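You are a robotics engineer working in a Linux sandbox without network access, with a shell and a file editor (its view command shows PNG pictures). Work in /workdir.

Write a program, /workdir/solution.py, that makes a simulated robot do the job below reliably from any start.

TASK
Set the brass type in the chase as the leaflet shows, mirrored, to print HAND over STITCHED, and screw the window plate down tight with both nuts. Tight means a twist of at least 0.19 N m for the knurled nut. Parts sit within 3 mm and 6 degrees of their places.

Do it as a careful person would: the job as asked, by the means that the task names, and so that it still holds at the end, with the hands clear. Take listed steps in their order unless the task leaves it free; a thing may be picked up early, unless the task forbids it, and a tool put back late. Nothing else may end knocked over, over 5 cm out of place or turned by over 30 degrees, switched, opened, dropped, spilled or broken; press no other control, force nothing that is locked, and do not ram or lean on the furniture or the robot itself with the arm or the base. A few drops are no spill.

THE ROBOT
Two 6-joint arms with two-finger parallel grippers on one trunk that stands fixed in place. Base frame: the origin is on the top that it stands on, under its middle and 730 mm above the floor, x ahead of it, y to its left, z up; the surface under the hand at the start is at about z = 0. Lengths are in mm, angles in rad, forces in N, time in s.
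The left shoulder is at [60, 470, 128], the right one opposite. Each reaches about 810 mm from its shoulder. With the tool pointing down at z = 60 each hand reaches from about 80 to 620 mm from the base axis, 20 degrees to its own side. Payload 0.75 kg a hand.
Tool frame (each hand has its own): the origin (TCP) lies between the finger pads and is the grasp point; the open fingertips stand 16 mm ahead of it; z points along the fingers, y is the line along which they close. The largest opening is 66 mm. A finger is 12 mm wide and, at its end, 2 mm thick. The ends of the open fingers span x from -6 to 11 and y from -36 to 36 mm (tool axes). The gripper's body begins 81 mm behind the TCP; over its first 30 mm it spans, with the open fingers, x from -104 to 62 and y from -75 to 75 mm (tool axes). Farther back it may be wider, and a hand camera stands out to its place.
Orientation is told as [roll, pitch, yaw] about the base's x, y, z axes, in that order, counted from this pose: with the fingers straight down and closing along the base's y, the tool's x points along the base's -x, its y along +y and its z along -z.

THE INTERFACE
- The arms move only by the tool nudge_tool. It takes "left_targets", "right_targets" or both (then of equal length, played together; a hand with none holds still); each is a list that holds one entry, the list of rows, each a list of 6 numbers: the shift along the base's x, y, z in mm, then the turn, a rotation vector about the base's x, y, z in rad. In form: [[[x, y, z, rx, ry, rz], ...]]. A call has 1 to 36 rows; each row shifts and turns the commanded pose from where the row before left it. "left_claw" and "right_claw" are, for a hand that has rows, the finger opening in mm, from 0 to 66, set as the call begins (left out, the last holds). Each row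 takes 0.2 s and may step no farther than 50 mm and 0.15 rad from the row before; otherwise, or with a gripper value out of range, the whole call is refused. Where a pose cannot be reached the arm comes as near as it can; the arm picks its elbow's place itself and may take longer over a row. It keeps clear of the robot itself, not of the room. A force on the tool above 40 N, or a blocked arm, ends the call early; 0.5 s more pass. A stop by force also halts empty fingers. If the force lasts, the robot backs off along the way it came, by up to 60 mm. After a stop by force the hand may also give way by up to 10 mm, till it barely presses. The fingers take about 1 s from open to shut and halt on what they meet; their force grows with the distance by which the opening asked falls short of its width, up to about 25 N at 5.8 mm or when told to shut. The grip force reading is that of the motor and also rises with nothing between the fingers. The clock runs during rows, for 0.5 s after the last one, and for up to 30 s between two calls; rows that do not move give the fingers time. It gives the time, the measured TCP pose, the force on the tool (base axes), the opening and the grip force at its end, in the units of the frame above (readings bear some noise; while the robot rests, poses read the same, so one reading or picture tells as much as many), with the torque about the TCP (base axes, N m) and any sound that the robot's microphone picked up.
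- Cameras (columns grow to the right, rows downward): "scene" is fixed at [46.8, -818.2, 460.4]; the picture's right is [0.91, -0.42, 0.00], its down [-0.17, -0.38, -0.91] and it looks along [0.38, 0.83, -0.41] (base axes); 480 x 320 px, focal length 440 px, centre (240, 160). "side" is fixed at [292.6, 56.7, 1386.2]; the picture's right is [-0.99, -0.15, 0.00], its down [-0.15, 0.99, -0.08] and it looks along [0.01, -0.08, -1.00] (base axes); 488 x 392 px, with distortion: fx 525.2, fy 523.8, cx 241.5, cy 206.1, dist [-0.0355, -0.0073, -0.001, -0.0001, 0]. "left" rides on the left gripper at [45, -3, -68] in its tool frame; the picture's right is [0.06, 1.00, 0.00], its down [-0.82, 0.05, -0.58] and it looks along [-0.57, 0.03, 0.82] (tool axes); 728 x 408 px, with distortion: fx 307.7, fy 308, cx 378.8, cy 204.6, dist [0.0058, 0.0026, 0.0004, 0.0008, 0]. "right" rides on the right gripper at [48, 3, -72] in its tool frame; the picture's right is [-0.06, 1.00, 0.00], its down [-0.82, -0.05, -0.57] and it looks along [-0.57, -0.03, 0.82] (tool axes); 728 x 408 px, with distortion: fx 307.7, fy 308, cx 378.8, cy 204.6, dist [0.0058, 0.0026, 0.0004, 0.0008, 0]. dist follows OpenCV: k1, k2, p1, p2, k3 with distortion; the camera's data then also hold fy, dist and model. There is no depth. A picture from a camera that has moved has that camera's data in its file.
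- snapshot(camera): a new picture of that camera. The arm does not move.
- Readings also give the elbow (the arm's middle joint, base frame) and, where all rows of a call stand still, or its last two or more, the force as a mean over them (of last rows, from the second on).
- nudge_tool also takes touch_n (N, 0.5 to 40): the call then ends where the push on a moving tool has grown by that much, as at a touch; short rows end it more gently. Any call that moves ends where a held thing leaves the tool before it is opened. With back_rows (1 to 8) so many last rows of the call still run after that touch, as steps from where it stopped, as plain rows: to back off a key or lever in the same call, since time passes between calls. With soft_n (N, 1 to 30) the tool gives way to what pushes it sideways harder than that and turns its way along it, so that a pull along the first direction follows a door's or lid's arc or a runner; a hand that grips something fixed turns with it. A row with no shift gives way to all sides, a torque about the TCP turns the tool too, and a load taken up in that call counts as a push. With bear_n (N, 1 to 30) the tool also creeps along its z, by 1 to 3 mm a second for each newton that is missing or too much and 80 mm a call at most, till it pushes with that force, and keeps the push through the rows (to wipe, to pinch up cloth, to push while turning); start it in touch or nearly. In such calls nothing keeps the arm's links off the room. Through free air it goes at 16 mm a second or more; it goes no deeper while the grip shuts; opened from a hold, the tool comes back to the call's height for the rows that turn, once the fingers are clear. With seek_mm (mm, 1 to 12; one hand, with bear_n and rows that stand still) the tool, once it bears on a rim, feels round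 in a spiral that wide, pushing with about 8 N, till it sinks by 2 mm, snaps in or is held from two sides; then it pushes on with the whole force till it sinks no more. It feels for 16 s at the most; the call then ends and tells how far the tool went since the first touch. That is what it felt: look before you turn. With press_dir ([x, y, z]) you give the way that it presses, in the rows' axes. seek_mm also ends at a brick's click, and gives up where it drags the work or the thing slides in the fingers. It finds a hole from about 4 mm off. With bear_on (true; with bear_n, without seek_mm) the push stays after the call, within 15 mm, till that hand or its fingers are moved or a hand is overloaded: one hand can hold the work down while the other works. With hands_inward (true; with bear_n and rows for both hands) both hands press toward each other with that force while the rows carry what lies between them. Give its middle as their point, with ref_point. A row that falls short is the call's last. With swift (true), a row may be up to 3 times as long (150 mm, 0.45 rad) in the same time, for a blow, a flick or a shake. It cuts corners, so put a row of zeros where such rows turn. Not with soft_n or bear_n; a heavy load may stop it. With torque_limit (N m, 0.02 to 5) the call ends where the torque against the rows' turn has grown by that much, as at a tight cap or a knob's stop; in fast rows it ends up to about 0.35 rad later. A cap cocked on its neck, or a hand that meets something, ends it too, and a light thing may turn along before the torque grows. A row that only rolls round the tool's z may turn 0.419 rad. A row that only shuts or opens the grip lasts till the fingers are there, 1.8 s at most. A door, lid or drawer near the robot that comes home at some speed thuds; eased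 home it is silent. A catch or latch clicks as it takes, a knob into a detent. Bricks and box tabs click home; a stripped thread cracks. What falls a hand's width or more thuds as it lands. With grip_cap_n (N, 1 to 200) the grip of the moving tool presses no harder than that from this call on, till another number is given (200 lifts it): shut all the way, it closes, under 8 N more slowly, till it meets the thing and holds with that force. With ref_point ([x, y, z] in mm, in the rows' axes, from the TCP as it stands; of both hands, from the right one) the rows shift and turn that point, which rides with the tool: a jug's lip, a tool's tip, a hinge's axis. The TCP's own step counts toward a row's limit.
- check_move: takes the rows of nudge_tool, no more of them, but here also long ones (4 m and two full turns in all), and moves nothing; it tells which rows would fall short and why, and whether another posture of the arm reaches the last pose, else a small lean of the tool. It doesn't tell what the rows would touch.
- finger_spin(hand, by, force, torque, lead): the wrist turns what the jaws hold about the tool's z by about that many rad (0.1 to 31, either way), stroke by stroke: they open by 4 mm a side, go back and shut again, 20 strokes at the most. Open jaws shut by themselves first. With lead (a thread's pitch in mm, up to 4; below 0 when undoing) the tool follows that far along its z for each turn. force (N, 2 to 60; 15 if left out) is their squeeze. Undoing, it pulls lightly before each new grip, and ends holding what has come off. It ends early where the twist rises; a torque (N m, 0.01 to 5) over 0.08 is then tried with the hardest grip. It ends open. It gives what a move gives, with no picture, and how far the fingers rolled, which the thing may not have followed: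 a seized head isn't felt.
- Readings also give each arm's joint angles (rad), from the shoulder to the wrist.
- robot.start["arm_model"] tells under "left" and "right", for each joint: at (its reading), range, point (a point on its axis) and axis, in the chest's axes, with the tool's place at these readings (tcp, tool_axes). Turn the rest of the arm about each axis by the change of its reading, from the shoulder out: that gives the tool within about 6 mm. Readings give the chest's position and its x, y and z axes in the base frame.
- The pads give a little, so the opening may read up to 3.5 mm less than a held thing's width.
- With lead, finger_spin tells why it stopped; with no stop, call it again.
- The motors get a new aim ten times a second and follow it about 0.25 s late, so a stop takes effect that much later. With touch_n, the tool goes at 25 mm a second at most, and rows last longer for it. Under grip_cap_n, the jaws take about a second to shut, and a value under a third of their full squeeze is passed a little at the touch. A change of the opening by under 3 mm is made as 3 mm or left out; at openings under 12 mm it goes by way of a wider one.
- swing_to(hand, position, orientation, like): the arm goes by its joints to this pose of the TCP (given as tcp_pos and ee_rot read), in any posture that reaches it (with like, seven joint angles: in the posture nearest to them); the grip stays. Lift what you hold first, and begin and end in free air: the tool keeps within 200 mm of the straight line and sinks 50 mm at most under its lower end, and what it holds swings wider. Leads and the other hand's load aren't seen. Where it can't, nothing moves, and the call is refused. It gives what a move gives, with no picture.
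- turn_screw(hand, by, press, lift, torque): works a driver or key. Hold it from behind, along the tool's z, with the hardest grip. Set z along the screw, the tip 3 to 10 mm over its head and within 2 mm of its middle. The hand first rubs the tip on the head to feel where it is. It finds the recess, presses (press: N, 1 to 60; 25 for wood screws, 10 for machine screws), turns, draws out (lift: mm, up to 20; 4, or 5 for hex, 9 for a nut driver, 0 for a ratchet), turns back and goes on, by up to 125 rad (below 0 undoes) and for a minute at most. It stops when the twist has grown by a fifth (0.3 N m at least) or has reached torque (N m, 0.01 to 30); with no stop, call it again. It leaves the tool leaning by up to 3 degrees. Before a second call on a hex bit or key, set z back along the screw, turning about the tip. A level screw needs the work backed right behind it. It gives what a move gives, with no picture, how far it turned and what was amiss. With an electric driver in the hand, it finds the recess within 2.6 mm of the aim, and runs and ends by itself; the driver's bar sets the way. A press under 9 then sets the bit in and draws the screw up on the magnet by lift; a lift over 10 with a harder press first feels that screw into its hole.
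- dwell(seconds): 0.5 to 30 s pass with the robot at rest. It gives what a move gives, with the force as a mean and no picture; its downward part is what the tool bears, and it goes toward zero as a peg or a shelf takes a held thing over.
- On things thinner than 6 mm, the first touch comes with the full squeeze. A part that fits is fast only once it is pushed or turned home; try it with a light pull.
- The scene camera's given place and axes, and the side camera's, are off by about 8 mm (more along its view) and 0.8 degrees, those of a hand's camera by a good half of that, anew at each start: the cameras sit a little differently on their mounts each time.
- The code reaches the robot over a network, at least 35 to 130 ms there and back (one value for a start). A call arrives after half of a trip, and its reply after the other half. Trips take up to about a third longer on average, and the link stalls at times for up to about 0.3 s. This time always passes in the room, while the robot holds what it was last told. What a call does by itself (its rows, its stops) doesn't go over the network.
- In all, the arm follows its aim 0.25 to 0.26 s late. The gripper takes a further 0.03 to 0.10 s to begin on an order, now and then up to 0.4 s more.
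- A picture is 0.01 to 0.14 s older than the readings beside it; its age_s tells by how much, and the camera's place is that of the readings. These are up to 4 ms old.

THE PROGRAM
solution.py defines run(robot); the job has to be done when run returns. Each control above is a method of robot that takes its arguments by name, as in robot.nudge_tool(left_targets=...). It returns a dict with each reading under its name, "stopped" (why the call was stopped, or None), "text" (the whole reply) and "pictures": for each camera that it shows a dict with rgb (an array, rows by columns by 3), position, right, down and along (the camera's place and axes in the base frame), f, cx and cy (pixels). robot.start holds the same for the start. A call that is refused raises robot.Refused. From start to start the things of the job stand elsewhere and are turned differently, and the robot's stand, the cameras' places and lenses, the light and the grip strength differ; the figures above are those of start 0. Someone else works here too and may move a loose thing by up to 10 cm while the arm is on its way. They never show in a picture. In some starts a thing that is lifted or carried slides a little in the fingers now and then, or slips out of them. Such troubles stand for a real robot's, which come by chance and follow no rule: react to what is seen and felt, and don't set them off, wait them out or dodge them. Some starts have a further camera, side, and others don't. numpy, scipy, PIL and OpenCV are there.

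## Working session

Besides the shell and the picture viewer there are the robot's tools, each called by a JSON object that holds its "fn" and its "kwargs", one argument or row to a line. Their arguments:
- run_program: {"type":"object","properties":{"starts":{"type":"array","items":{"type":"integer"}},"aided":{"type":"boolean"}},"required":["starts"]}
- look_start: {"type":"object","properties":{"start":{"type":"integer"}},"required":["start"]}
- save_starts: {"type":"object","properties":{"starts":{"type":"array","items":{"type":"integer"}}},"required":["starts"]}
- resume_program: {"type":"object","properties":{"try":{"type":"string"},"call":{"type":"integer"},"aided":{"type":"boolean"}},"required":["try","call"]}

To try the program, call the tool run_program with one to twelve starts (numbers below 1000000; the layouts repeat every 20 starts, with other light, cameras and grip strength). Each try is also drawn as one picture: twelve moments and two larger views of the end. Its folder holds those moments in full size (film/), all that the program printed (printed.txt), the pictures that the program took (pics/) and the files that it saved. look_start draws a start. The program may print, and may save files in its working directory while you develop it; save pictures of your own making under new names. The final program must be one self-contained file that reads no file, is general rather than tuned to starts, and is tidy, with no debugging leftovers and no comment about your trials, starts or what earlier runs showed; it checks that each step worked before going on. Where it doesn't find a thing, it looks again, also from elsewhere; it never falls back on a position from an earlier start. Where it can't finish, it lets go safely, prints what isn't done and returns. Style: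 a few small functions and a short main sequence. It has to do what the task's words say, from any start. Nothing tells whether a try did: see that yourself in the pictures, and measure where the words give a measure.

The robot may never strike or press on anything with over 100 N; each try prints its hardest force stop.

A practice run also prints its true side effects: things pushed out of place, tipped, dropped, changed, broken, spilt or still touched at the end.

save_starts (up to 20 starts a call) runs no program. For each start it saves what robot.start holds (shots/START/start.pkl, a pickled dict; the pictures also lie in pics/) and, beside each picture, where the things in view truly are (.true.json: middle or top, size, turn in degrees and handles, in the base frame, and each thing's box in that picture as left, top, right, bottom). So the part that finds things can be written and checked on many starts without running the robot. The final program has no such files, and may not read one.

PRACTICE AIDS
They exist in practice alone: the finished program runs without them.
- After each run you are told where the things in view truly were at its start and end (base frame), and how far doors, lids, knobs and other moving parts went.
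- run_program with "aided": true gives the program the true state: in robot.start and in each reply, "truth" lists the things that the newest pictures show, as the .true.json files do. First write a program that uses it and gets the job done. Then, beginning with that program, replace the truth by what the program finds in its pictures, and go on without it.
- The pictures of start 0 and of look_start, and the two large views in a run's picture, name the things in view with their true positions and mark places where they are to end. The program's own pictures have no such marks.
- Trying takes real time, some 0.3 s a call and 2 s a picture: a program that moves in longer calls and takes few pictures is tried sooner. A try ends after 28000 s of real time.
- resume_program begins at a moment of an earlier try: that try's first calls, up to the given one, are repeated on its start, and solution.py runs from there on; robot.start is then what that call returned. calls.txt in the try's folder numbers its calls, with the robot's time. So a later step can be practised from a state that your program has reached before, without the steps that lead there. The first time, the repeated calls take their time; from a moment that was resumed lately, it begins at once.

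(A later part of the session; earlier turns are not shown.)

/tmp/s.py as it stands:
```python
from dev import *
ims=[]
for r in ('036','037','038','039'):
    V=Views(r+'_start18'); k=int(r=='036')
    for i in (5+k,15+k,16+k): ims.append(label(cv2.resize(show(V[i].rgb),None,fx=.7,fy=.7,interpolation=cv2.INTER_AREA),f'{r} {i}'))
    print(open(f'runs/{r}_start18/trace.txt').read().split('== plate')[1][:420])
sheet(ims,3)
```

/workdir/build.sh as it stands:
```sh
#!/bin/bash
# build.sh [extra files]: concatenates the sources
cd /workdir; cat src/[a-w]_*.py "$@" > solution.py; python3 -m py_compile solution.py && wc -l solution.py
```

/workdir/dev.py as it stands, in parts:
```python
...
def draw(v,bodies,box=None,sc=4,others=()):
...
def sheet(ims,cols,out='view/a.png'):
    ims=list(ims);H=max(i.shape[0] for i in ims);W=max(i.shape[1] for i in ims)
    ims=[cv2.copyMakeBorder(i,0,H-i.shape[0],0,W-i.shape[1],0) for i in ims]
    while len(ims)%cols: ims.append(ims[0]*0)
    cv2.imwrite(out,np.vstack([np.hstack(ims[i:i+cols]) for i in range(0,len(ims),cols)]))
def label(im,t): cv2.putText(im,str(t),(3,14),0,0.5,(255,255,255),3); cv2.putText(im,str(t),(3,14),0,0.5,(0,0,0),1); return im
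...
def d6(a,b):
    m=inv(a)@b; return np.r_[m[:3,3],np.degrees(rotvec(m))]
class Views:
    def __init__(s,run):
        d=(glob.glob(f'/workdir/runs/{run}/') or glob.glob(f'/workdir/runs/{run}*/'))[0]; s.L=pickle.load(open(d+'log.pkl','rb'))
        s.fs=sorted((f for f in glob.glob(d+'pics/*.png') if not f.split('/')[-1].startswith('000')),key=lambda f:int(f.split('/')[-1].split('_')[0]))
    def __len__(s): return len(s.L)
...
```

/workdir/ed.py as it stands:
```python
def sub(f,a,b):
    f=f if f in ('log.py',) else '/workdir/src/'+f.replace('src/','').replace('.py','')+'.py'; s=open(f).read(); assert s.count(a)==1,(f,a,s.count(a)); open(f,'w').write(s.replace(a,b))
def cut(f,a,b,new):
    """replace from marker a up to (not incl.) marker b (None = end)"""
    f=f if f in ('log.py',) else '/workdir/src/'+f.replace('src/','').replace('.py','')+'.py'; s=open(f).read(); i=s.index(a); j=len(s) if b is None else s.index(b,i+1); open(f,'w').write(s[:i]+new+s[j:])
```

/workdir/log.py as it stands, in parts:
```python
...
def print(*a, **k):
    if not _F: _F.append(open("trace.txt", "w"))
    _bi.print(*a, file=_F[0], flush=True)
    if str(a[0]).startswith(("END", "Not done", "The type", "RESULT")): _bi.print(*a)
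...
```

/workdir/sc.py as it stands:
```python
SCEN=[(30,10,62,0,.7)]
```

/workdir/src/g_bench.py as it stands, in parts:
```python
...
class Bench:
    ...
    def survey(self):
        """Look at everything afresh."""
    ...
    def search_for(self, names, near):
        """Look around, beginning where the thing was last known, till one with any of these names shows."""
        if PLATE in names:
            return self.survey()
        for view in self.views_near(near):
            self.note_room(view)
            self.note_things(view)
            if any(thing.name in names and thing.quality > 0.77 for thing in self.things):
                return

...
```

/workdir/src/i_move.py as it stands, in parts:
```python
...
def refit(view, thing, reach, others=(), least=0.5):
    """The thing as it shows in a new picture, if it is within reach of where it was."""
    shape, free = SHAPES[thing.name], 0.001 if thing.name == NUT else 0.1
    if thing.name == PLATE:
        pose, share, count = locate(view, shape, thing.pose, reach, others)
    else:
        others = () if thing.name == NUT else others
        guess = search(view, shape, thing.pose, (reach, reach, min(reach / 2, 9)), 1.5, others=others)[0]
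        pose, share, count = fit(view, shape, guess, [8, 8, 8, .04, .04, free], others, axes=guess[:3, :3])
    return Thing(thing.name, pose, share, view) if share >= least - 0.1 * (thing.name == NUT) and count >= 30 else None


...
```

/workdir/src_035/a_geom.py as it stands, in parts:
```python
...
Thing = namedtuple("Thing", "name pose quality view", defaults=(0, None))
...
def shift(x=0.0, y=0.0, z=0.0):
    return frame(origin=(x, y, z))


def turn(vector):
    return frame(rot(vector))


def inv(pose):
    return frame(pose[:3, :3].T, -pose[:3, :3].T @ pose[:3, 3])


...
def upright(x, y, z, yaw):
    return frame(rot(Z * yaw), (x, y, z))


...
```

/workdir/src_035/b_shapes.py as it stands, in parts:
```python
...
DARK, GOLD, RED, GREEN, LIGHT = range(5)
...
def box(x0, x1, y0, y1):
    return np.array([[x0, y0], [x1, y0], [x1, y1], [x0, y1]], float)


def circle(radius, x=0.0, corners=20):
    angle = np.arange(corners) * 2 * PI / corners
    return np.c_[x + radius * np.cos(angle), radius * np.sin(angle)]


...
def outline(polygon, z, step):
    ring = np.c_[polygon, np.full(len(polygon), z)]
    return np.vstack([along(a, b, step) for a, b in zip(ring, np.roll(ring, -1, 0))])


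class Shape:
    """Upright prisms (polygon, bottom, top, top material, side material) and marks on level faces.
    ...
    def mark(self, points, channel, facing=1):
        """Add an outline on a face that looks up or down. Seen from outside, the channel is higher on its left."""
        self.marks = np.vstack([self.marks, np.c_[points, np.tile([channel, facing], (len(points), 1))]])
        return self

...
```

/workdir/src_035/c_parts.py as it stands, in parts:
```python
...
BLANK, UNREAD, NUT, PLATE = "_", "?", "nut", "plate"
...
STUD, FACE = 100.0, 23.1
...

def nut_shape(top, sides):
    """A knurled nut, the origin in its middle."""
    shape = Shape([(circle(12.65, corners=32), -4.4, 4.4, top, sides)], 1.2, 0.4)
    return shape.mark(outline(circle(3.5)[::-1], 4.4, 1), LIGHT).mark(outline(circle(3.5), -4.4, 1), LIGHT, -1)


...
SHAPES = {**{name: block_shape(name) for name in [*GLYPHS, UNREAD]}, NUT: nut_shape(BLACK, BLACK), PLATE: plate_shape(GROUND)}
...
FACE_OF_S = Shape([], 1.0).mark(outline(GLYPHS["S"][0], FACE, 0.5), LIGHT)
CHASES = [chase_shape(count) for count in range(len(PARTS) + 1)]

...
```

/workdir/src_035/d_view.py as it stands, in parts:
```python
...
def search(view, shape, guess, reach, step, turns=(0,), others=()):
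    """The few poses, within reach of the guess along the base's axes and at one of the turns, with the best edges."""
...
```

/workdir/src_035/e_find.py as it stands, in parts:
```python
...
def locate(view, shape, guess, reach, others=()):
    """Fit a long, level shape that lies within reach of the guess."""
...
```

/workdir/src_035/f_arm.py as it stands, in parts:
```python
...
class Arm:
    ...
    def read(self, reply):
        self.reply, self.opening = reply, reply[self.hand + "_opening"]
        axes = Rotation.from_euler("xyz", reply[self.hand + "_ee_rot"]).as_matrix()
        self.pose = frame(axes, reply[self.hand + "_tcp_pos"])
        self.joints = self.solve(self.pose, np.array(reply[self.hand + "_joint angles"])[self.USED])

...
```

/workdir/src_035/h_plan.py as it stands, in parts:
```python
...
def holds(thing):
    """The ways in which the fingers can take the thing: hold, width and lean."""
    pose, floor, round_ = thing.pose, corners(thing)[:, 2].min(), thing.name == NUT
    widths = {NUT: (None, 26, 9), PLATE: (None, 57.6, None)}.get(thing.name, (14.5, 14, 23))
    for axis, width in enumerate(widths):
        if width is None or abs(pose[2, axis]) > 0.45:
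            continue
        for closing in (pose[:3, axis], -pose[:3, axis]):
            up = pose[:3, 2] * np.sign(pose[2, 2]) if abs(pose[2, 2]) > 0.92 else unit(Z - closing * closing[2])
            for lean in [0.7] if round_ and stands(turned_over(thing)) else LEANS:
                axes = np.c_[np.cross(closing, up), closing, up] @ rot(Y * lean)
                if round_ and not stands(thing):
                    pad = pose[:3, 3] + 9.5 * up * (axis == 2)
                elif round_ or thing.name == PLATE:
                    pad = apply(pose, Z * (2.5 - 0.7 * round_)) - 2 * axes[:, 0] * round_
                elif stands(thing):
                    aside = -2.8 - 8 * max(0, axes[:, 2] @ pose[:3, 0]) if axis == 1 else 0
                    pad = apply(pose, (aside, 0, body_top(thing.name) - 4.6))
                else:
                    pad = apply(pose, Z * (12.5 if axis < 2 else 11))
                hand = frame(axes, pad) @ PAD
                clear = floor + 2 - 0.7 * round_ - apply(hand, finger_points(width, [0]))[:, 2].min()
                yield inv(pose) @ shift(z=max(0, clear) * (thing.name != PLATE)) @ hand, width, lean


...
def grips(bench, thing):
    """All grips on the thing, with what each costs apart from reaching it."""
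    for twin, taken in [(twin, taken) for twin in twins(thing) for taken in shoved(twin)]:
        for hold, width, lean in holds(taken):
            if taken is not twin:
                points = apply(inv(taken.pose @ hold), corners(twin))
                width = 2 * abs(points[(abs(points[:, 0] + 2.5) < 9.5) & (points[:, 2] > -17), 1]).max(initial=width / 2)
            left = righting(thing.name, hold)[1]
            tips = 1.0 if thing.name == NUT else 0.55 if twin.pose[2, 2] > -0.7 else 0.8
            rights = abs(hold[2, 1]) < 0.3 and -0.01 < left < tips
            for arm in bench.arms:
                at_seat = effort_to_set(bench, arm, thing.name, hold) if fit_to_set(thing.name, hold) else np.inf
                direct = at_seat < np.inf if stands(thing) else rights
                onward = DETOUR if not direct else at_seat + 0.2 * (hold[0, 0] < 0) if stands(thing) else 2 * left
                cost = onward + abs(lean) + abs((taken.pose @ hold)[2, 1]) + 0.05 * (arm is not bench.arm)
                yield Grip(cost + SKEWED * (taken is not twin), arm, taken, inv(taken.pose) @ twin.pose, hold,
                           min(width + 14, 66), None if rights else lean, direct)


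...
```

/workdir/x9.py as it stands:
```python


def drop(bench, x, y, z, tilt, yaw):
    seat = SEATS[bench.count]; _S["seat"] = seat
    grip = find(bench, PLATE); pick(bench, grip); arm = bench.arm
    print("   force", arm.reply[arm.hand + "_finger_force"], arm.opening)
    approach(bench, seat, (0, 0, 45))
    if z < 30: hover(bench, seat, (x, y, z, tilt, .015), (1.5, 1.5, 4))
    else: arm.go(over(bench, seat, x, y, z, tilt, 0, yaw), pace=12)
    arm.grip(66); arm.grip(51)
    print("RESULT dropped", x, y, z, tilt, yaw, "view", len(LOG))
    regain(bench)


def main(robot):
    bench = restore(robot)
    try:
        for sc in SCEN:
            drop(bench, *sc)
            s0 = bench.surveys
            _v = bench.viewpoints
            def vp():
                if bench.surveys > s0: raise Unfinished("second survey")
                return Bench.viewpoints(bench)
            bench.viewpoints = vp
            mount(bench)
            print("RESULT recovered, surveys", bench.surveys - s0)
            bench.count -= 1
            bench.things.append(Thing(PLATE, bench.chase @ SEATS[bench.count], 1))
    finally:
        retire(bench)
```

View /workdir/view/a.png

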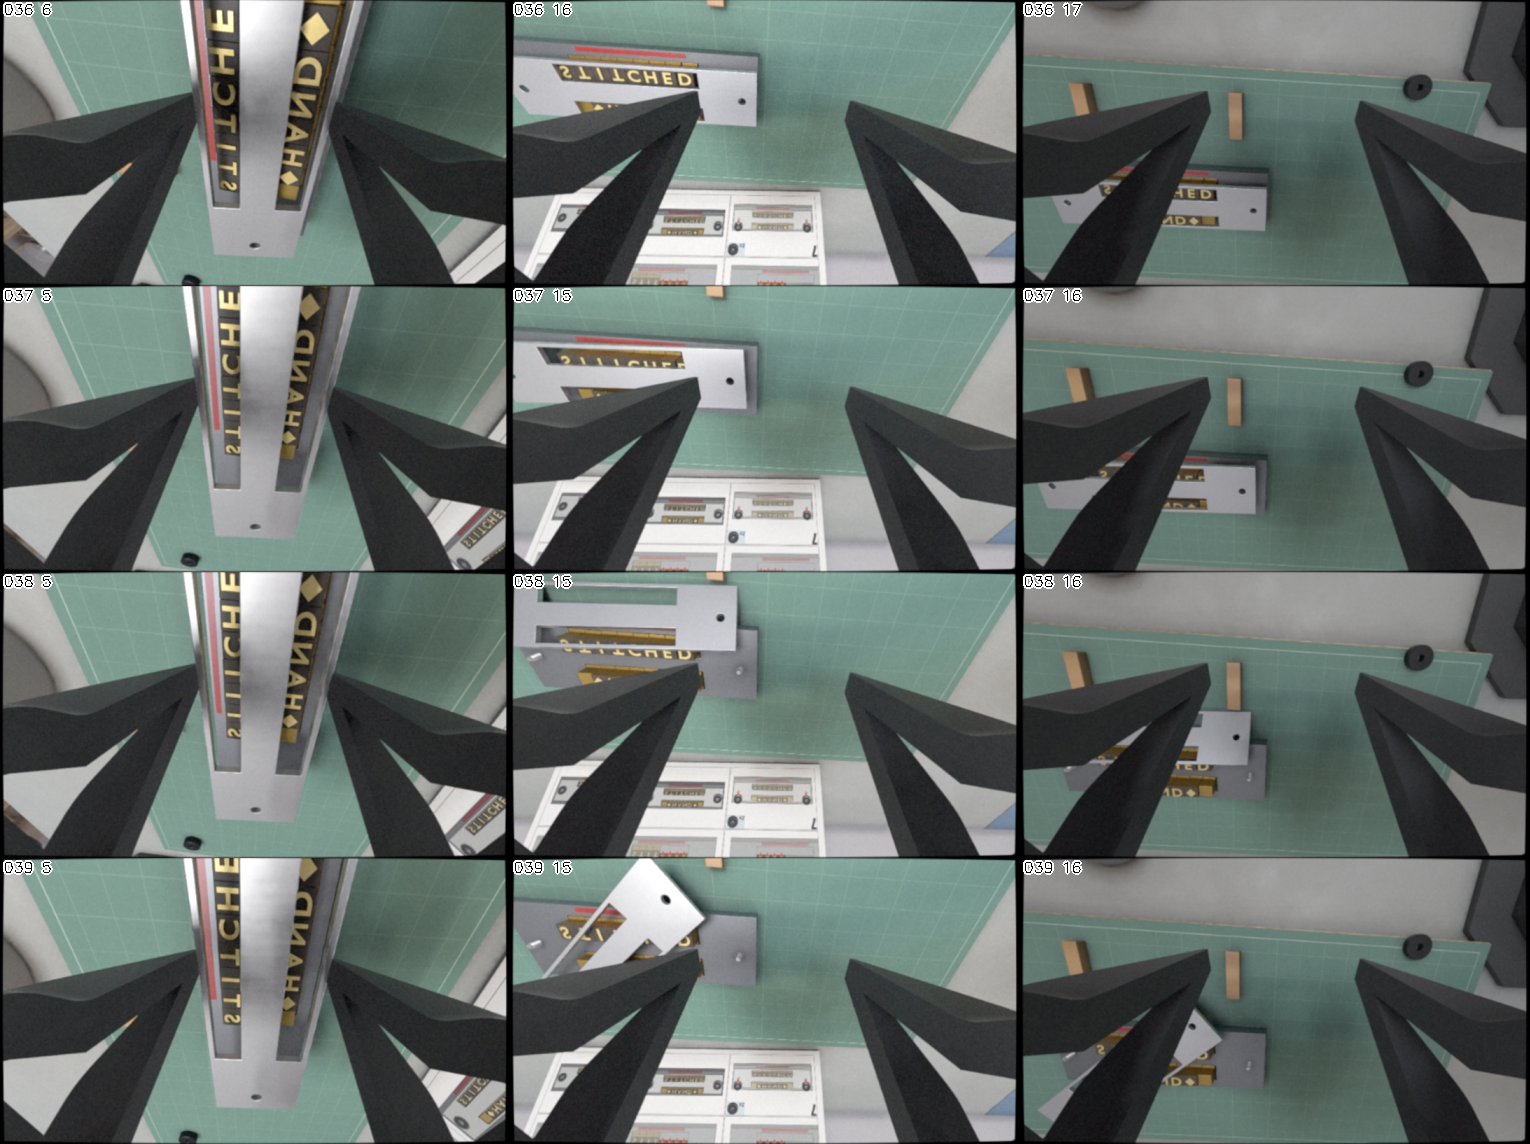

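```bash
cd /workdir && ls runs/039_start18/pics | head -8; ls runs/039_start18/pics/*.png | wc -l; sed -i "s|key=lambda f:int(f.split('/')\[-1\].split('_')\[0\]))$|key=lambda f:int(f.split('/')[-1].split('_')[0])); s.fs=s.fs[max(0,len(s.fs)-s.L[-1]['snap']-1):]|" dev.py; tail -5 dev.py | cut -c1-250; ./py /tmp/s.py >/dev/null
```

```text
561_left.json
561_left.png
566_left.json
566_left.png
569_left.json
569_left.png
573_left.json
573_left.png
27
        d=(glob.glob(f'/workdir/runs/{run}/') or glob.glob(f'/workdir/runs/{run}*/'))[0]; s.L=pickle.load(open(d+'log.pkl','rb'))
        s.fs=sorted((f for f in glob.glob(d+'pics/*.png') if not f.split('/')[-1].startswith('000')),key=lambda f:int(f.split('/')[-1].split('_')[0])); s.fs=s.fs[max(0,len(s.fs)-s.L[-1]['snap']-1):]
    def __len__(s): return len(s.L)
    def __getitem__(s,i):
        l=s.L[i]; v=View({**l['pic'],'rgb':cv2.imdecode(l['pic']['rgb'],1) if l['pic']['rgb'] is not None else np.ascontiguousarray(cv2.imread(s.fs[l['snap']])[...,::-1])},l['hand'],l['mount']).hide_fingers(l['op']); v.tag=l['tag']; v.h=l['h']; v.op=
```

View /workdir/view/a.png

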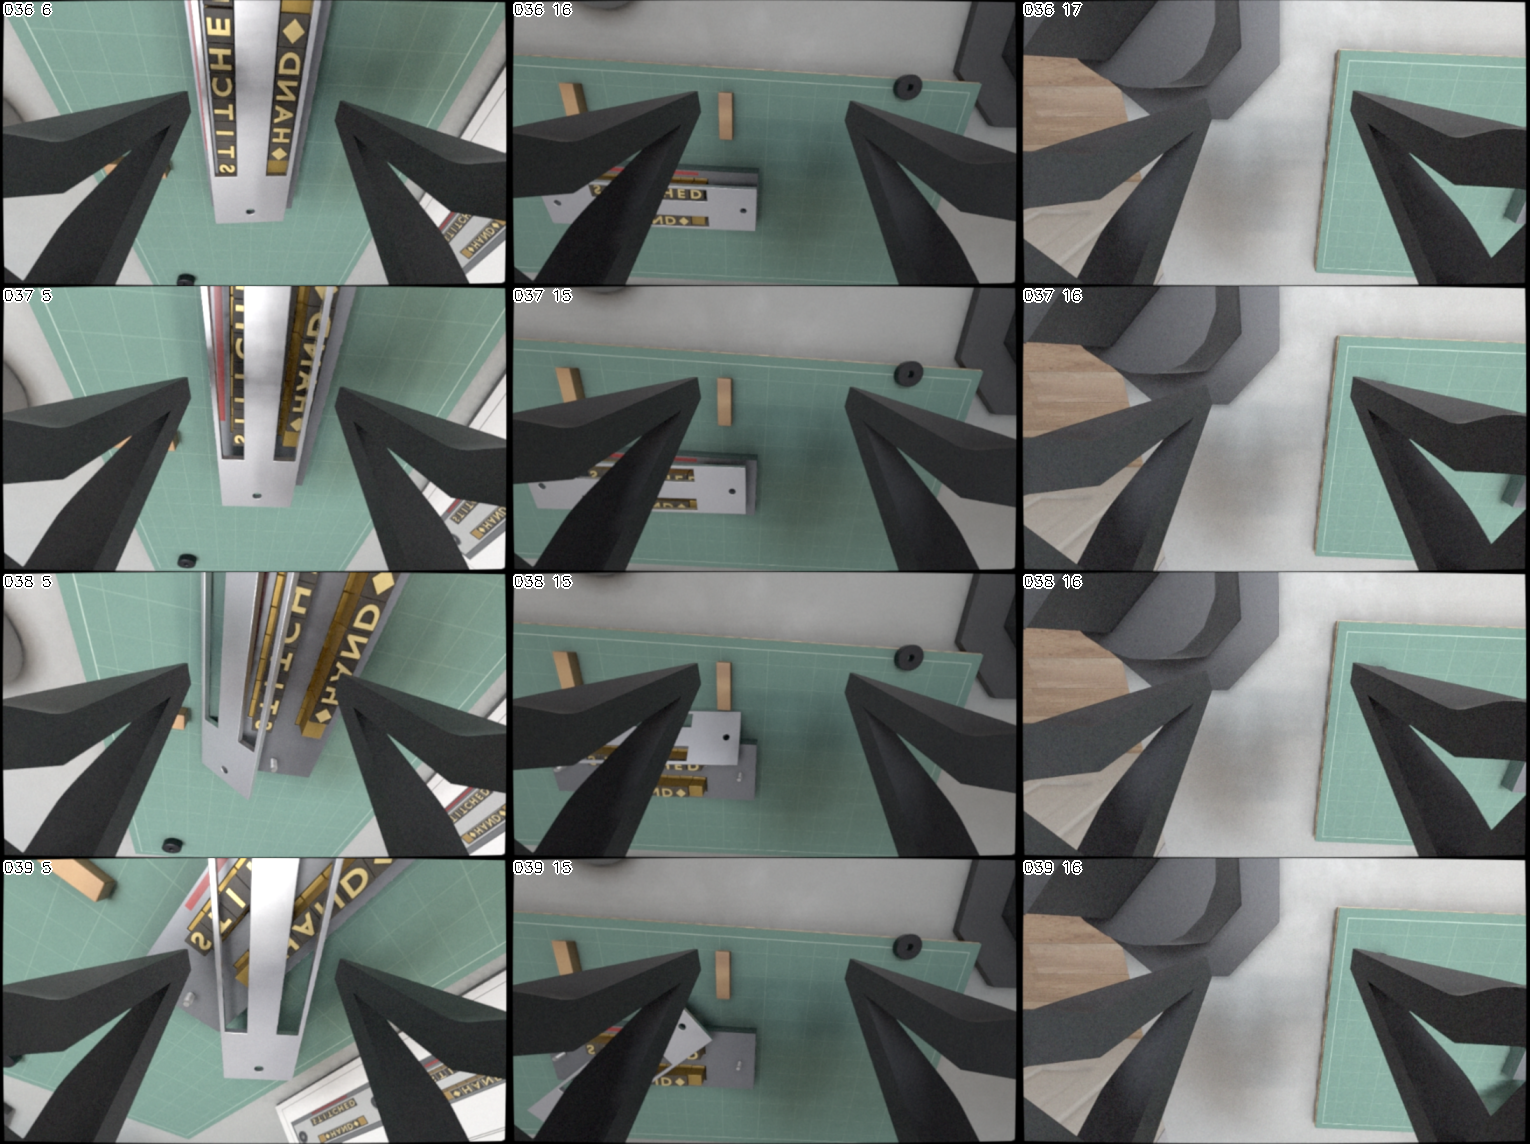

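```bash
cd /workdir && cat > f9.py <<'E'
from dev import *
cases=[('036_start18',6,(257,41,-90)),('037_start18',5,(244,31,-89)),('038_start18',5,(226,26,-82)),('039_start18',5,(263,6,-50)),('030_start1',187,(290,-8,-89)),('035_start8',279,(254,26,-93))]
def pale():
    s=Shape([],2.0)
    s.mark(outline(box(-113,113,-28.8,28.8),3,2.0),LIGHT)
    for y in (-25.5,10.4): s.mark(outline(box(-60.6,60.6,y,y+15.1)[::-1],3,2.0),LIGHT)
    for x in (-STUD,STUD): s.mark(outline(circle(3.65,x)[::-1],3,1.0),LIGHT)
    return s
ims=[]
for r,i,(x,y,a) in cases:
    V=Views(r); v=V[i]; ch=v.l['chase']
    for nm,sh,oth in (('chase',SHAPES[PLATE],[(CHASES[16],ch)]),('pale',pale(),[])):
        t=time.time(); res=[]
        for z in (24,44):
            for tilt in (0,.35,-.35,.7,-.7):
                p,s,c=locate(v,sh,upright(x,y,z,np.radians(a))@turn(X*tilt),36,oth); res.append((s*c,s,c,z,tilt,p))
        res.sort(key=lambda r:-r[0])
        print(r,nm,'%.1fs'%(time.time()-t))
        for q in res[:3]: print('    %.2f %d z%d t%.2f'%q[1:5],d6(ch,q[5]).round(1))
        ims.append(label(cv2.resize(draw(v,[(sh,res[0][5])],(150,0,550,408),1.6,oth),None,fx=.6,fy=.6,interpolation=cv2.INTER_AREA),r+nm))
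sheet(ims,4)
E
./py f9.py
```

```text
036_start18 chase 3.6s
    0.56 196 z24 t0.35 [-5.   1.5  5.8 10.5 -4.6 -0.5]
    0.46 227 z44 t0.00 [-5.1 -0.4 16.  -5.2 -1.6 -0.2]
    0.46 227 z44 t-0.35 [-5.1 -0.4 16.  -5.2 -1.6 -0.2]
036_start18 pale 3.9s
    0.83 350 z44 t0.00 [-4.6 -0.5 15.9 -3.9 -1.6 -0.2]
    0.83 350 z44 t-0.35 [-4.6 -0.5 15.9 -3.9 -1.6 -0.2]
    0.82 349 z44 t0.35 [-4.6 -0.5 15.9 -3.9 -1.6 -0.2]
037_start18 chase 3.5s
    0.53 280 z44 t0.35 [ 4.6 -7.9 20.4  0.5 -0.6  1.8]
    0.53 279 z24 t-0.35 [ 4.6 -7.9 20.4  0.5 -0.6  1.8]
    0.53 279 z44 t0.00 [ 4.5 -7.9 20.4  0.5 -0.6  1.8]
037_start18 pale 4.1s
    0.76 312 z44 t0.00 [ 4.6 -7.9 20.5  0.8 -0.5  1.8]
    0.76 312 z44 t0.35 [ 4.6 -7.9 20.5  0.8 -0.5  1.8]
    0.75 311 z44 t-0.35 [ 4.6 -7.9 20.5  0.8 -0.5  1.8]
038_start18 chase 4.3s
    0.43 228 z24 t0.35 [ 12.2 -41.5   4.4  38.1   0.6   2.8]
    0.43 228 z24 t0.70 [ 12.2 -41.5   4.4  38.2   0.6   2.8]
    0.43 226 z44 t0.70 [ 12.2 -41.5   4.4  38.1   0.6   2.8]
038_start18 pale 4.1s
    0.88 364 z24 t0.00 [ 12.9 -41.5   3.6  38.2   0.5   2.8]
    0.88 364 z24 t0.35 [ 12.9 -41.5   3.7  38.2   0.5   2.8]
    0.88 364 z44 t0.70 [ 12.9 -41.5   3.7  38.2   0.5   2.8]
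039_start18 chase 4.8s
    0.58 280 z44 t0.00 [30.1 10.3 21.2  0.7 -0.5 40. ]
    0.58 280 z44 t-0.35 [30.1 10.3 21.2  0.6 -0.5 40. ]
    0.58 279 z44 t0.35 [30.1 10.3 21.2  0.7 -0.5 40. ]
039_start18 pale 3.9s
    0.82 341 z44 t0.35 [30.3 10.5 21.5  0.5 -0.3 40. ]
    0.82 340 z44 t0.00 [30.3 10.5 21.5  0.5 -0.3 40. ]
    0.81 339 z44 t-0.35 [30.3 10.5 21.5  0.5 -0.3 40. ]
030_start1 chase 3.1s
    0.35 110 z44 t0.00 [-20.8  -6.   10.9  -0.5  -2.8  -0.4]
    0.30 126 z24 t-0.35 [-16.  -25.4  11.3 -20.4   1.7  -1.2]
    0.45 84 z44 t-0.70 [ -1.  -35.7  -8.4 -40.3   0.4  -1. ]
030_start1 pale 3.6s
    0.40 160 z24 t-0.35 [ -3.8 -33.4  -8.5 -21.   -2.5  -0.6]
    0.36 173 z24 t0.35 [ 18.2 -42.5 -24.3  12.8  -4.2   1.1]
    0.40 158 z44 t-0.35 [ -3.8 -33.4  -8.5 -21.1  -2.5  -0.6]
035_start8 chase 4.0s
    0.52 240 z44 t-0.35 [  1.  -21.3  19.5   1.5   0.3  -1.8]
    0.52 239 z44 t0.00 [  1.  -21.3  19.5   1.5   0.3  -1.8]
    0.46 216 z44 t0.35 [  0.9 -21.3  15.7   1.5  -1.7  -1.9]
035_start8 pale 4.2s
    0.78 276 z44 t-0.35 [  0.3 -21.2  19.4   2.2   0.1  -1.8]
    0.77 275 z24 t0.00 [  0.3 -21.2  19.4   2.2   0.1  -1.8]
    0.77 274 z24 t0.35 [  0.3 -21.2  19.4   2.2   0.1  -1.8]
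```

View /workdir/view/a.png

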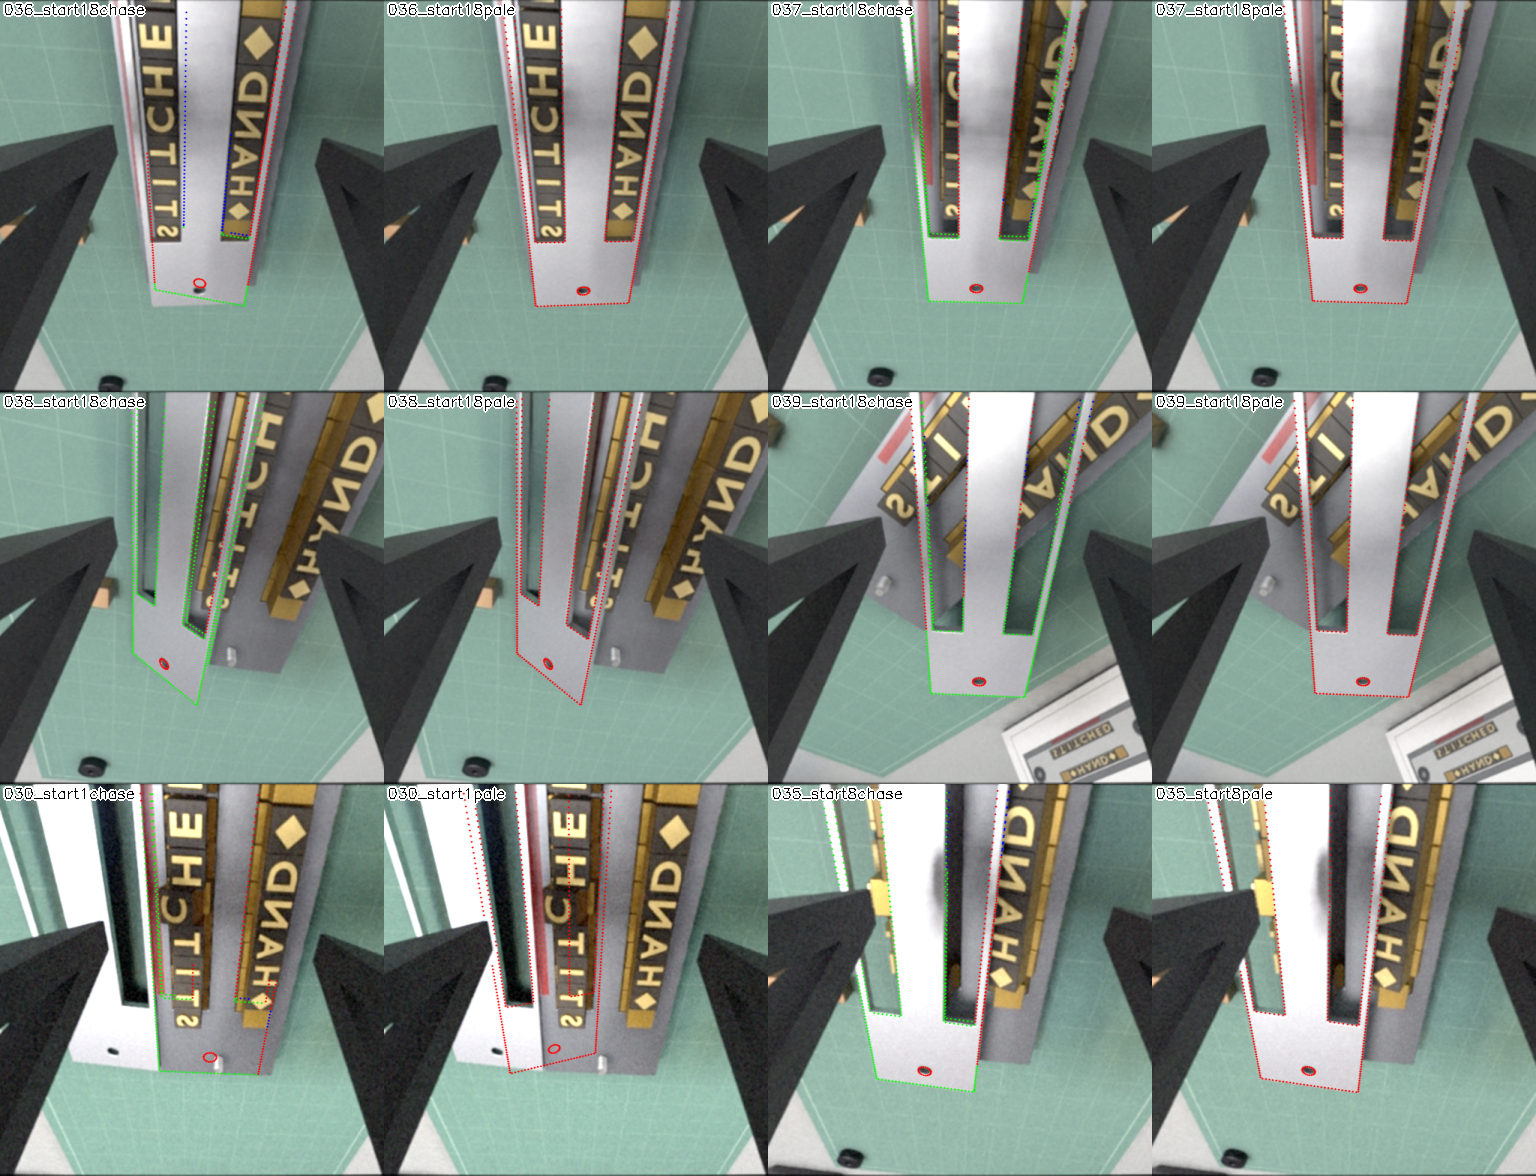

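```bash
cd /workdir && cat > f10.py <<'E'
from dev import *
import re
exec(open('f9.py').read().split('def pale')[1].split('ims=[]')[0].join(['def pale','']))
P=pale()
for d in sorted(glob.glob('runs/03[35]_start*'))+sorted(glob.glob('runs/030_start*')):
    r=d[5:]
    try: T=open(d+'/trace.txt').read()
    except Exception: continue
    m=re.search(r'sight v(\d+) plate \[(.*?)\] \S+ -> plate \[(.*?)\]',T)
    if not m: continue
    V=Views(r); i=int(m[1]); x,y,z,a=map(float,m[2].split()); out=[]
    p0=upright(x,y,z-1.5,np.radians(a)); g=[p0,p0]
    for k,reach in ((0,36),(1,9),(2,4.5)):
        if k and V.L[i+k]['tag']!='pick': break
        v=V[i+k]; a1=locate(v,SHAPES[PLATE],g[0],reach); a2=locate(v,P,g[1],reach); g=[a1[0],a2[0]]
        out.append('%.2f %.2f %s'%(a1[1],a2[1],d6(a1[0],a2[0]).round(1)[:5]))
    print(r,' | '.join(out))
E
./py f10.py
```

```text
033_start10 0.76 0.90 [-1.2  0.  -1.8 -0.6  0.2] | 0.77 0.74 [-0.3 -0.  -1.1 -1.   0.5] | 0.74 0.70 [-0.3 -0.  -0.8 -0.8  0.5]
033_start11 0.84 0.83 [ 0.7 -0.1 -0.9  0.3 -0.1] | 0.81 0.67 [ 0.3  0.  -0.7  0.1 -0.3] | 0.78 0.59 [ 0.3 -0.  -0.6  0.4 -0.3]
033_start12 0.93 0.90 [ 0.6 -0.  -0.5 -0.3  0.1] | 0.91 0.80 [ 0.1 -0.1 -0.3 -0.1 -0.2] | 0.86 0.70 [-0.1 -0.1 -0.2 -0.1 -0.2]
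033_start13 0.85 0.88 [-0.6 -0.1 -1.  -0.2  0.2] | 0.81 0.68 [-0.7 -0.  -0.8 -0.3  0.2] | 0.79 0.58 [-0.2 -0.  -0.6 -0.4  0.3]
033_start14 0.82 0.93 [-0.9 -0.  -1.2  0.   0. ] | 0.82 0.79 [-0.5  0.  -0.5 -0.   0. ] | 0.86 0.65 [-0.1  0.1 -0.3 -0.1  0.1]
033_start15 0.72 0.91 [-1.4  0.1 -1.8 -0.5  0.2] | 0.77 0.74 [-0.8  0.  -1.  -0.3  0.2] | 0.73 0.67 [ 0.1  0.  -0.8 -0.2  0.4]
033_start16 0.89 0.91 [ 0.5  0.  -0.5 -0.3 -0. ] | 0.89 0.86 [ 0.5 -0.  -0.4 -0.4 -0. ] | 0.87 0.77 [-0.  -0.  -0.2 -0.5 -0.1]
033_start17 0.92 0.89 [-1.  -0.1 -1.3 -0.3  0.2] | 0.86 0.65 [-0.3  0.  -0.6 -0.3  0.3] | 0.80 0.59 [-0.   0.1 -0.4 -0.5  0.3]
033_start2 0.79 0.92 [-1.  -0.1 -1.2  0.1  0. ] | 0.78 0.80 [-0.4 -0.  -0.6 -0.1  0.2] | 0.80 0.69 [-0.   0.  -0.4 -0.1  0.2]
033_start3 0.81 0.95 [-1.   0.  -1.   0.  -0.1] | 0.89 0.79 [-0.6 -0.  -0.6 -0.1  0.1] | 0.85 0.77 [-0.5 -0.  -0.6 -0.1  0.1]
033_start5 0.91 0.94 [ 0.7  0.1 -1.1  0.6 -0.1] | 0.90 0.72 [ 0.5  0.  -0.8  0.2 -0.2] | 0.82 0.60 [ 0.3  0.1 -0.5  0.1 -0.2]
033_start7 0.92 0.89 [-0.9  0.  -1.1 -0.5  0.1] | 0.87 0.67 [-0.4  0.  -0.7 -0.4  0.3] | 0.90 0.70 [-0.4  0.  -0.5 -0.   0.2]
035_start14 0.85 0.93 [-0.9 -0.  -1.   0.1  0.1] | 0.87 0.75 [-0.4 -0.  -0.5 -0.   0.1] | 0.82 0.63 [-0.1  0.  -0.4 -0.   0.1]
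035_start15 0.83 0.90 [ 0.9  0.1 -1.3 -0.  -0.2] | 0.83 0.74 [ 0.4  0.1 -0.6 -0.  -0.2] | 0.81 0.68 [ 0.4  0.2 -0.3 -0.2 -0. ]
035_start16 0.90 0.88 [-0.6  0.1 -0.7 -0.4  0.1] | 0.83 0.77 [-0.6 -0.  -0.2  0.  -0.1] | 0.78 0.67 [-0.5  0.  -0.1 -0.2 -0.2]
035_start18 0.85 0.89 [-0.8 -0.  -1.  -0.3  0.1] | 0.80 0.70 [-0.4 -0.  -0.7 -0.1  0.2] | 0.73 0.63 [-0.3 -0.  -0.5  0.   0.2]
035_start27 0.73 0.97 [-0.8 -0.  -1.   0.4  0. ] | 0.80 0.89 [-0.5 -0.1 -0.6 -0.   0.1] | 0.79 0.72 [-0.3 -0.  -0.5 -0.2  0.2]
035_start31 0.91 0.89 [-0.8 -0.  -1.3 -0.   0.2] | 0.87 0.73 [-0.7 -0.1 -0.9  0.   0.2] | 0.80 0.64 [-0.5 -0.1 -0.8 -0.2  0.3]
035_start32 0.93 0.92 [ 0.5 -0.  -0.8 -0.1 -0.2] | 0.88 0.77 [ 0.3 -0.1 -0.4 -0.4 -0.2] | 0.80 0.68 [-0.1 -0.1 -0.2  0.1 -0.1]
035_start33 0.89 0.85 [-0.8 -0.1 -1.2 -0.3  0.3] | 0.88 0.65 [-0.3  0.  -0.7 -0.7  0.3] | 0.83 0.64 [-0.3  0.1 -0.7 -0.7  0.3]
035_start4 0.73 0.86 [-1.2  0.1 -1.1 -0.1  0. ] | 0.78 0.67 [-0.   0.1 -0.5 -0.3  0.2] | 0.77 0.66 [-0.1  0.  -0.5 -0.3  0.2]
035_start5 0.89 0.95 [-0.9 -0.1 -1.1 -0.2 -0. ] | 0.93 0.68 [-0.5 -0.  -0.7 -0.2  0.3] | 0.84 0.63 [-0.4  0.1 -0.4 -0.4  0.1]
035_start6 0.85 0.95 [-0.8 -0.  -1.  -0.1  0. ] | 0.88 0.83 [-0.6 -0.  -0.6 -0.3  0. ] | 0.82 0.69 [-0.2 -0.1 -0.5 -0.   0.1]
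035_start8 0.74 0.90 [-1.   0.  -1.3 -0.5  0.1] | 0.71 0.67 [-0.4  0.1 -0.3 -0.1 -0. ] | 0.71 0.66 [ 0.3  0.1 -0.3 -0.4  0.2]
030_start0 0.64 0.97 [ 1.2 -0.1 -1.5  0.5 -0.1] | 0.68 0.88 [ 0.7 -0.1 -0.7  0.2 -0.1] | 0.67 0.75 [-0.4  0.  -0.5 -0.2 -0.3]
030_start1 0.78 0.91 [-1.1 -0.  -1.3 -0.2  0.1] | 0.78 0.68 [-0.2  0.  -0.7 -0.3  0.3] | 0.75 0.66 [-0.3  0.2 -0.3 -0.3  0.1]
030_start12 0.94 0.90 [ 0.6 -0.  -0.7 -0.2 -0.1] | 0.91 0.82 [ 0.2 -0.1 -0.3 -0.2 -0.1] | 0.82 0.70 [-0.1 -0.  -0.2 -0.4 -0.2]
030_start13 0.86 0.86 [-0.9 -0.1 -1.2 -0.2  0.2] | 0.82 0.65 [-0.2 -0.  -0.7 -0.5  0.3] | 0.77 0.58 [ 0.1 -0.  -0.7 -0.4  0.4]
030_start19 0.90 0.89 [-0.8 -0.1 -1.1 -0.2  0.1] | 0.85 0.67 [-0.5  0.  -0.8 -0.3  0.3] | 0.81 0.64 [-0.2  0.  -0.6 -0.2  0.3]
030_start2 0.80 0.94 [ 1.1  0.1 -1.2 -0.2 -0. ] | 0.80 0.78 [ 0.4  0.  -0.6 -0.2 -0.2] | 0.81 0.69 [-0.2 -0.  -0.4  0.2 -0.3]
030_start5 0.89 0.94 [-0.6 -0.1 -1.1 -0.2  0.2] | 0.90 0.70 [-0.3 -0.  -0.7 -0.1  0.2] | 0.82 0.59 [-0.1 -0.  -0.6 -0.3  0.3]
030_start9 0.82 0.92 [-1.   0.  -1.1 -0.3  0.1] | 0.78 0.69 [-0.4  0.  -0.6 -0.4  0.2] | 0.78 0.62 [-0.1  0.  -0.5 -0.4  0.3]
```

```bash
cd /workdir && cat > /tmp/e.py <<'E'
from ed import *
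sub('c_parts','''def nut_shape(''','''def plate_face():
    """The plate's top as a pale figure, whatever lies under it."""
    face = Shape([], 2.0, 0.4).mark(outline(box(-113, 113, -28.8, 28.8), 3, 2.0), LIGHT)
    for hole in (box(-60.6, 60.6, -25.5, -10.4), box(-60.6, 60.6, 10.4, 25.5), circle(3.65, -STUD), circle(3.65, STUD)):
        face.mark(outline(hole[::-1], 3, 2.0), LIGHT)
    return face


def nut_shape(''')
sub('c_parts','''CHASES = [''','''FACE_OF_PLATE = plate_face()
CHASES = [''')
sub('i_move','''        pose, share, count = locate(view, shape, thing.pose, reach, others)
''','''        fallen = [shift(z=z) @ thing.pose @ turn(X * tilt) for z in (8, 30) for tilt in (0, 0.5, -0.5)]
        guesses = [(thing.pose, reach)] if thing.quality else [(pose, 60) for pose in fallen]
        results = [locate(view, shape, thing.pose, reach, others)] + [locate(view, FACE_OF_PLATE, *guess) for guess in guesses]
        pose, share, count = max(results, key=lambda result: result[1] * (result[2] > 60))
''')
sub('g_bench','''        if PLATE in names:
            return self.survey()
''','''        if PLATE in names:
            self.survey()
            if all(thing.name != PLATE for thing in self.things):  # from afar it does not stand out from the chase
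                self.things.append(Thing(PLATE, self.chase @ shift(z=-15)))
            return
''')
sub('h_plan','''                yield inv(pose) @ shift(z=max(0, clear) * (thing.name != PLATE)) @ hand, width, lean
''','''                for lift, cost in [(0, 0), (2.2, 0.5)] if thing.name == PLATE else [(max(0, clear), 0)]:
                    yield inv(pose) @ shift(z=lift) @ hand, width, lean, cost + abs(lean)
''')
sub('h_plan','hold, width and lean."""','hold, width, lean and cost."""')
sub('h_plan','for hold, width, lean in holds(taken):','for hold, width, lean, own in holds(taken):')
sub('h_plan','cost = onward + abs(lean) + abs(','cost = own + onward + abs(')
E
./py /tmp/e.py
echo 'SCEN=[(-2.5,2.5,24,.17,0),(4,-8,45,0,0.03),(30,10,62,0,.7),(-20,-100,62,0,.1),(10,115,62,0,-.1),(0,58,62,0,0.05)]' > sc.py && ./build.sh log.py res.py x9.py sc.py
```

```text
1897 solution.py
```

{"fn": "resume_program", "kwargs": {
  "try": "035_start18",
  "call": 514,
  "aided": true
}}

```text
start 18: the program ran to its end; ended at 740 s after 128 calls; force stops 0; side effects: none; picture: runs/040_start18/film.png
truly, at the start (base frame, mm): type chase middle [250.0, 38.0, 29.0], turned -92.0 degrees; letter a block middle [365.0, 292.0, 27.0], turned 164.0 degrees; letter c block middle [238.0, 397.0, 12.0], turned -83.0 degrees; letter d block middle [329.0, -52.0, 27.0], turned 85.0 degrees; letter d block middle [389.0, 218.0, 27.0], turned 47.0 degrees; letter e block middle [326.0, 360.0, 27.0], turned 86.0 degrees; letter h block middle [259.0, 296.0, 27.0], turned -154.0 degrees; letter h block middle [338.0, 170.0, 27.0], turned 8.0 degrees; letter i block middle [330.0, 206.0, 27.0], turned -36.0 degrees; letter n block middle [322.0, 53.0,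 27.0], turned 8.0 degrees; letter s block middle [215.0, -171.0, 27.0], turned -161.0 degrees; letter t block middle [227.0, -240.0, 27.0], turned -125.0 degrees; letter t block middle [297.0, -291.0, 27.0], turned 155.0 degrees; blank spacing block middle [365.0, 65.0, 25.0], turned 15.0 degrees; blank spacing block middle [315.0, -112.0, 25.0], turned -7.0 degrees; lozenge block middle [212.0, -308.0, 27.0], turned 66.0 degrees
truly, at the end (base frame, mm): type chase middle [250.0, 37.0, 29.0], turned -92.0 degrees; letter a block middle [268.0, 28.0, 37.0], turned -92.0 degrees; letter c block middle [232.0, 44.0, 37.0], turned -92.0 degrees; letter d block middle [269.0, 58.0, 37.0], turned -92.0 degrees; letter d block middle [234.0, 90.0, 37.0], turned -92.0 degrees; letter e block middle [233.0, 74.0, 37.0], turned -92.0 degrees; letter h block middle [233.0, 59.0, 37.0], turned 88.0 degrees; letter h block middle [267.0, 13.0, 37.0], turned -92.0 degrees; letter i block middle [231.0, 15.0, 37.0], turned -92.0 degrees; letter n block middle [268.0, 43.0, 37.0], turned -92.0 degrees; letter s block middle [230.0, -15.0, 37.0], turned -92.0 degrees; letter t block middle [231.0, 0.0, 37.0], turned -92.0 degrees; letter t block middle [232.0, 30.0, 37.0], turned -92.0 degrees; blank spacing block middle [270.0, 88.0, 35.0], turned -92.0 degrees; blank spacing block middle [266.0, -17.0, 35.0], turned -92.0 degrees; lozenge block middle [269.0, 73.0, 37.0], turned -92.0 degrees
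RESULT dropped -2.5 2.5 24 0.17 0 view 6
RESULT recovered, surveys 0
RESULT dropped 4 -8 45 0 0.03 view 18
RESULT recovered, surveys 0
END Traceback (most recent call last):
  File "solution.py", line 1839, in run
    try: globals().get("main", _run)(robot)
         ~~~~~~~~~~~~~~~~~~~~~~~~~~~^^^^^^^
  File "solution.py", line 1884, in main
    drop(bench, *sc)
    ~~~~^^^^^^^^^^^^
  File "solution.py", line 1870, in drop
    grip = find(bench, PLATE); pick(bench, grip); arm = bench.arm
                               ~~~~^^^^^^^^^^^^^
  File "solution.py", line 1796, in w
    r = f(*a, **k)
  File "solution.py", line 1333, in pick
    raise Trouble(f"the {title(thing.name)} is not where it was")
<run_path>.Trouble: the plate is not where it was

END t=740 calls 84 views 33 real 285 cpu 50 mem 469
```

```bash
cd /workdir; cut -c1-170 runs/040_start18/trace.txt | head -130
```

```text
restored 16 left ['nut [111 321  20   2] 1.02', 'nut [ 144 -264   31  179] 0.99', 'plate [150  49  34  90] 0.90', 'nut~0.4 [279 -69  10 157] 0.85']
  sight v0 plate [150  49  34  90] 0.90 -> plate [150  45  34  90] 0.91
  pick left skew 0.0 cost 0.02 direct 1 lean None op 66 x [  0. -10.   0.] z [ 0.1  0.  10. ]
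   held v3 op 57.4 off [-0.3  0.3  0.2 -1.8  0.3  0. ]
   force 28.4 57.4
    v4 [-2.8  1.5 42.7 -1.2  0.3  0.1] q 0.42 0.66/264 C [249.   39.3  32.1 -90. ] F [ 1 -2  1]
    v5 [ -1.3   2.2  24.3 -10.1  -1.5  -0.2] q 0.50 0.76/318 C [249.2  39.1  33.2 -89.9] F [ 0 -1 -4]
RESULT dropped -2.5 2.5 24 0.17 0 view 6
   TROUBLE None
== plate 16  t=606 view 6 real 40 cpu 5
  sight v6 plate [256  36  16 -90] 0.00 -> plate [250  50  46 -90] 0.65
  pick left skew 0.0 cost 1.52 direct 1 lean None op 66 x [ -0.  -10.   -0.1] z [ 2.6 -0.1  9.7]
   TROUBLE the plate is not where it was
  sight v9 plate [250  50  46 -90] 0.65 -> plate [249  43  39 -90] 0.68
  pick left skew 0.0 cost 1.17 direct 1 lean None op 66 x [ 0.  10.  -0.1] z [ 0.3  0.1 10. ]
   TROUBLE stopped in row 5 (left hand): the held thing left the tool; the commanded pose is now the measured one
  sight v12 plate [251  45  16  90] 0.00 -> plate [250  39  37  90] 0.58
RESULT recovered, surveys 0
  sight v13 plate [249  39  37 -90] 1.00 -> plate [250  39  37 -90] 0.61
  pick left skew 0.0 cost 3.20 direct 1 lean None op 66 x [-0.  -9.8 -1.7] z [ 0.1 -1.7  9.8]
   held v16 op 57.4 off [-0.3  0.  -1.1 -0.3 -0.5  0.4]
   force 28.9 57.4
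    v17 [-1.8  1.2 41.2 -1.5  0.4  0.1] q 0.42 0.77/278 C [249.3  39.6  32.7 -90. ] F [ 0 -2  1]
RESULT dropped 4 -8 45 0 0.03 view 18
   TROUBLE None
== plate 16  t=670 view 18 real 151 cpu 28
  sight v18 plate [242  30  16 -88] 0.00 -> plate [241  36  55 -88] 0.77
  pick left skew 0.0 cost 5.34 direct 1 lean None op 66 x [  0.3 -10.    0. ] z [ 0.2  0.1 10. ]
   held v21 op 57.4 off [-1.  -0.1  1.3  0.3  0.1 -0. ]
   TROUBLE stopped in row 3 (left hand): the held thing left the tool; the commanded pose is now the measured one
  sight v22 plate [249  37  16 -90] 0.00 -> plate [265  37  54 -85] 0.82
  pick left skew 0.0 cost 3.86 direct 1 lean None op 66 x [  0.9 -10.    0. ] z [ 0.1  0.  10. ]
   held v25 op 57.4 off [ 0.1  0.  -0.3  0.  -0.1  0.1]
    v26 [ 1.5 -2.2 46.3  0.3 -0.2 -0.2] q 0.44 0.65/265 C [249.   39.8  32.5 -89.9] F [ 2 -6 -2]
    v27 [-2.3  4.2 25.2 -9.  -1.8  0.4] q 0.46 0.95/231 C [249.   39.2  32.9 -90. ] F [ 0 -2 -3]
    v28 [ -2.9   1.2  23.9 -10.8  -0.4  -0.1] q 0.50 0.77/344 C [249.   39.6  33.4 -89.9] F [ 0  0 -3]
    v29 [ 0.8 -0.1 -0.3  0.1 -0.5  0.2] q 0.42 0.90/358 C [249.5  39.6  32.7 -89.9] F [ 3 -1 13]
    v30 None q 0.00 0.78/369 C [249.   39.5  32.3 -89.9] F [ 0  0 -2]
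   IN PLACE True [ 1.   0.1  0.5 -0.3  1.1  0. ] q 0.64/186
RESULT recovered, surveys 0
  sight v31 plate [249  40  36 -90] 1.00 -> plate [249  38  37 -90] 0.62
  pick left skew 0.0 cost 1.36 direct 1 lean None op 66 x [  0. -10.  -0.] z [ 0.1 -0.  10. ]
   TROUBLE None
END Traceback (most recent call last):
  File "solution.py", line 1839, in run
    try: globals().get("main", _run)(robot)
         ~~~~~~~~~~~~~~~~~~~~~~~~~~~^^^^^^^
  File "solution.py", line 1884, in main
    drop(bench, *sc)
    ~~~~^^^^^^^^^^^^
  File "solution.py", line 1870, in drop
    grip = find(bench, PLATE); pick(bench, grip); arm = bench.arm
                               ~~~~^^^^^^^^^^^^^
  File "solution.py", line 1796, in w
    r = f(*a, **k)
  File "solution.py", line 1333, in pick
    raise Trouble(f"the {title(thing.name)} is not where it was")
<run_path>.Trouble: the plate is not where it was

END t=740 calls 84 views 33 real 285 cpu 50 mem 469
```

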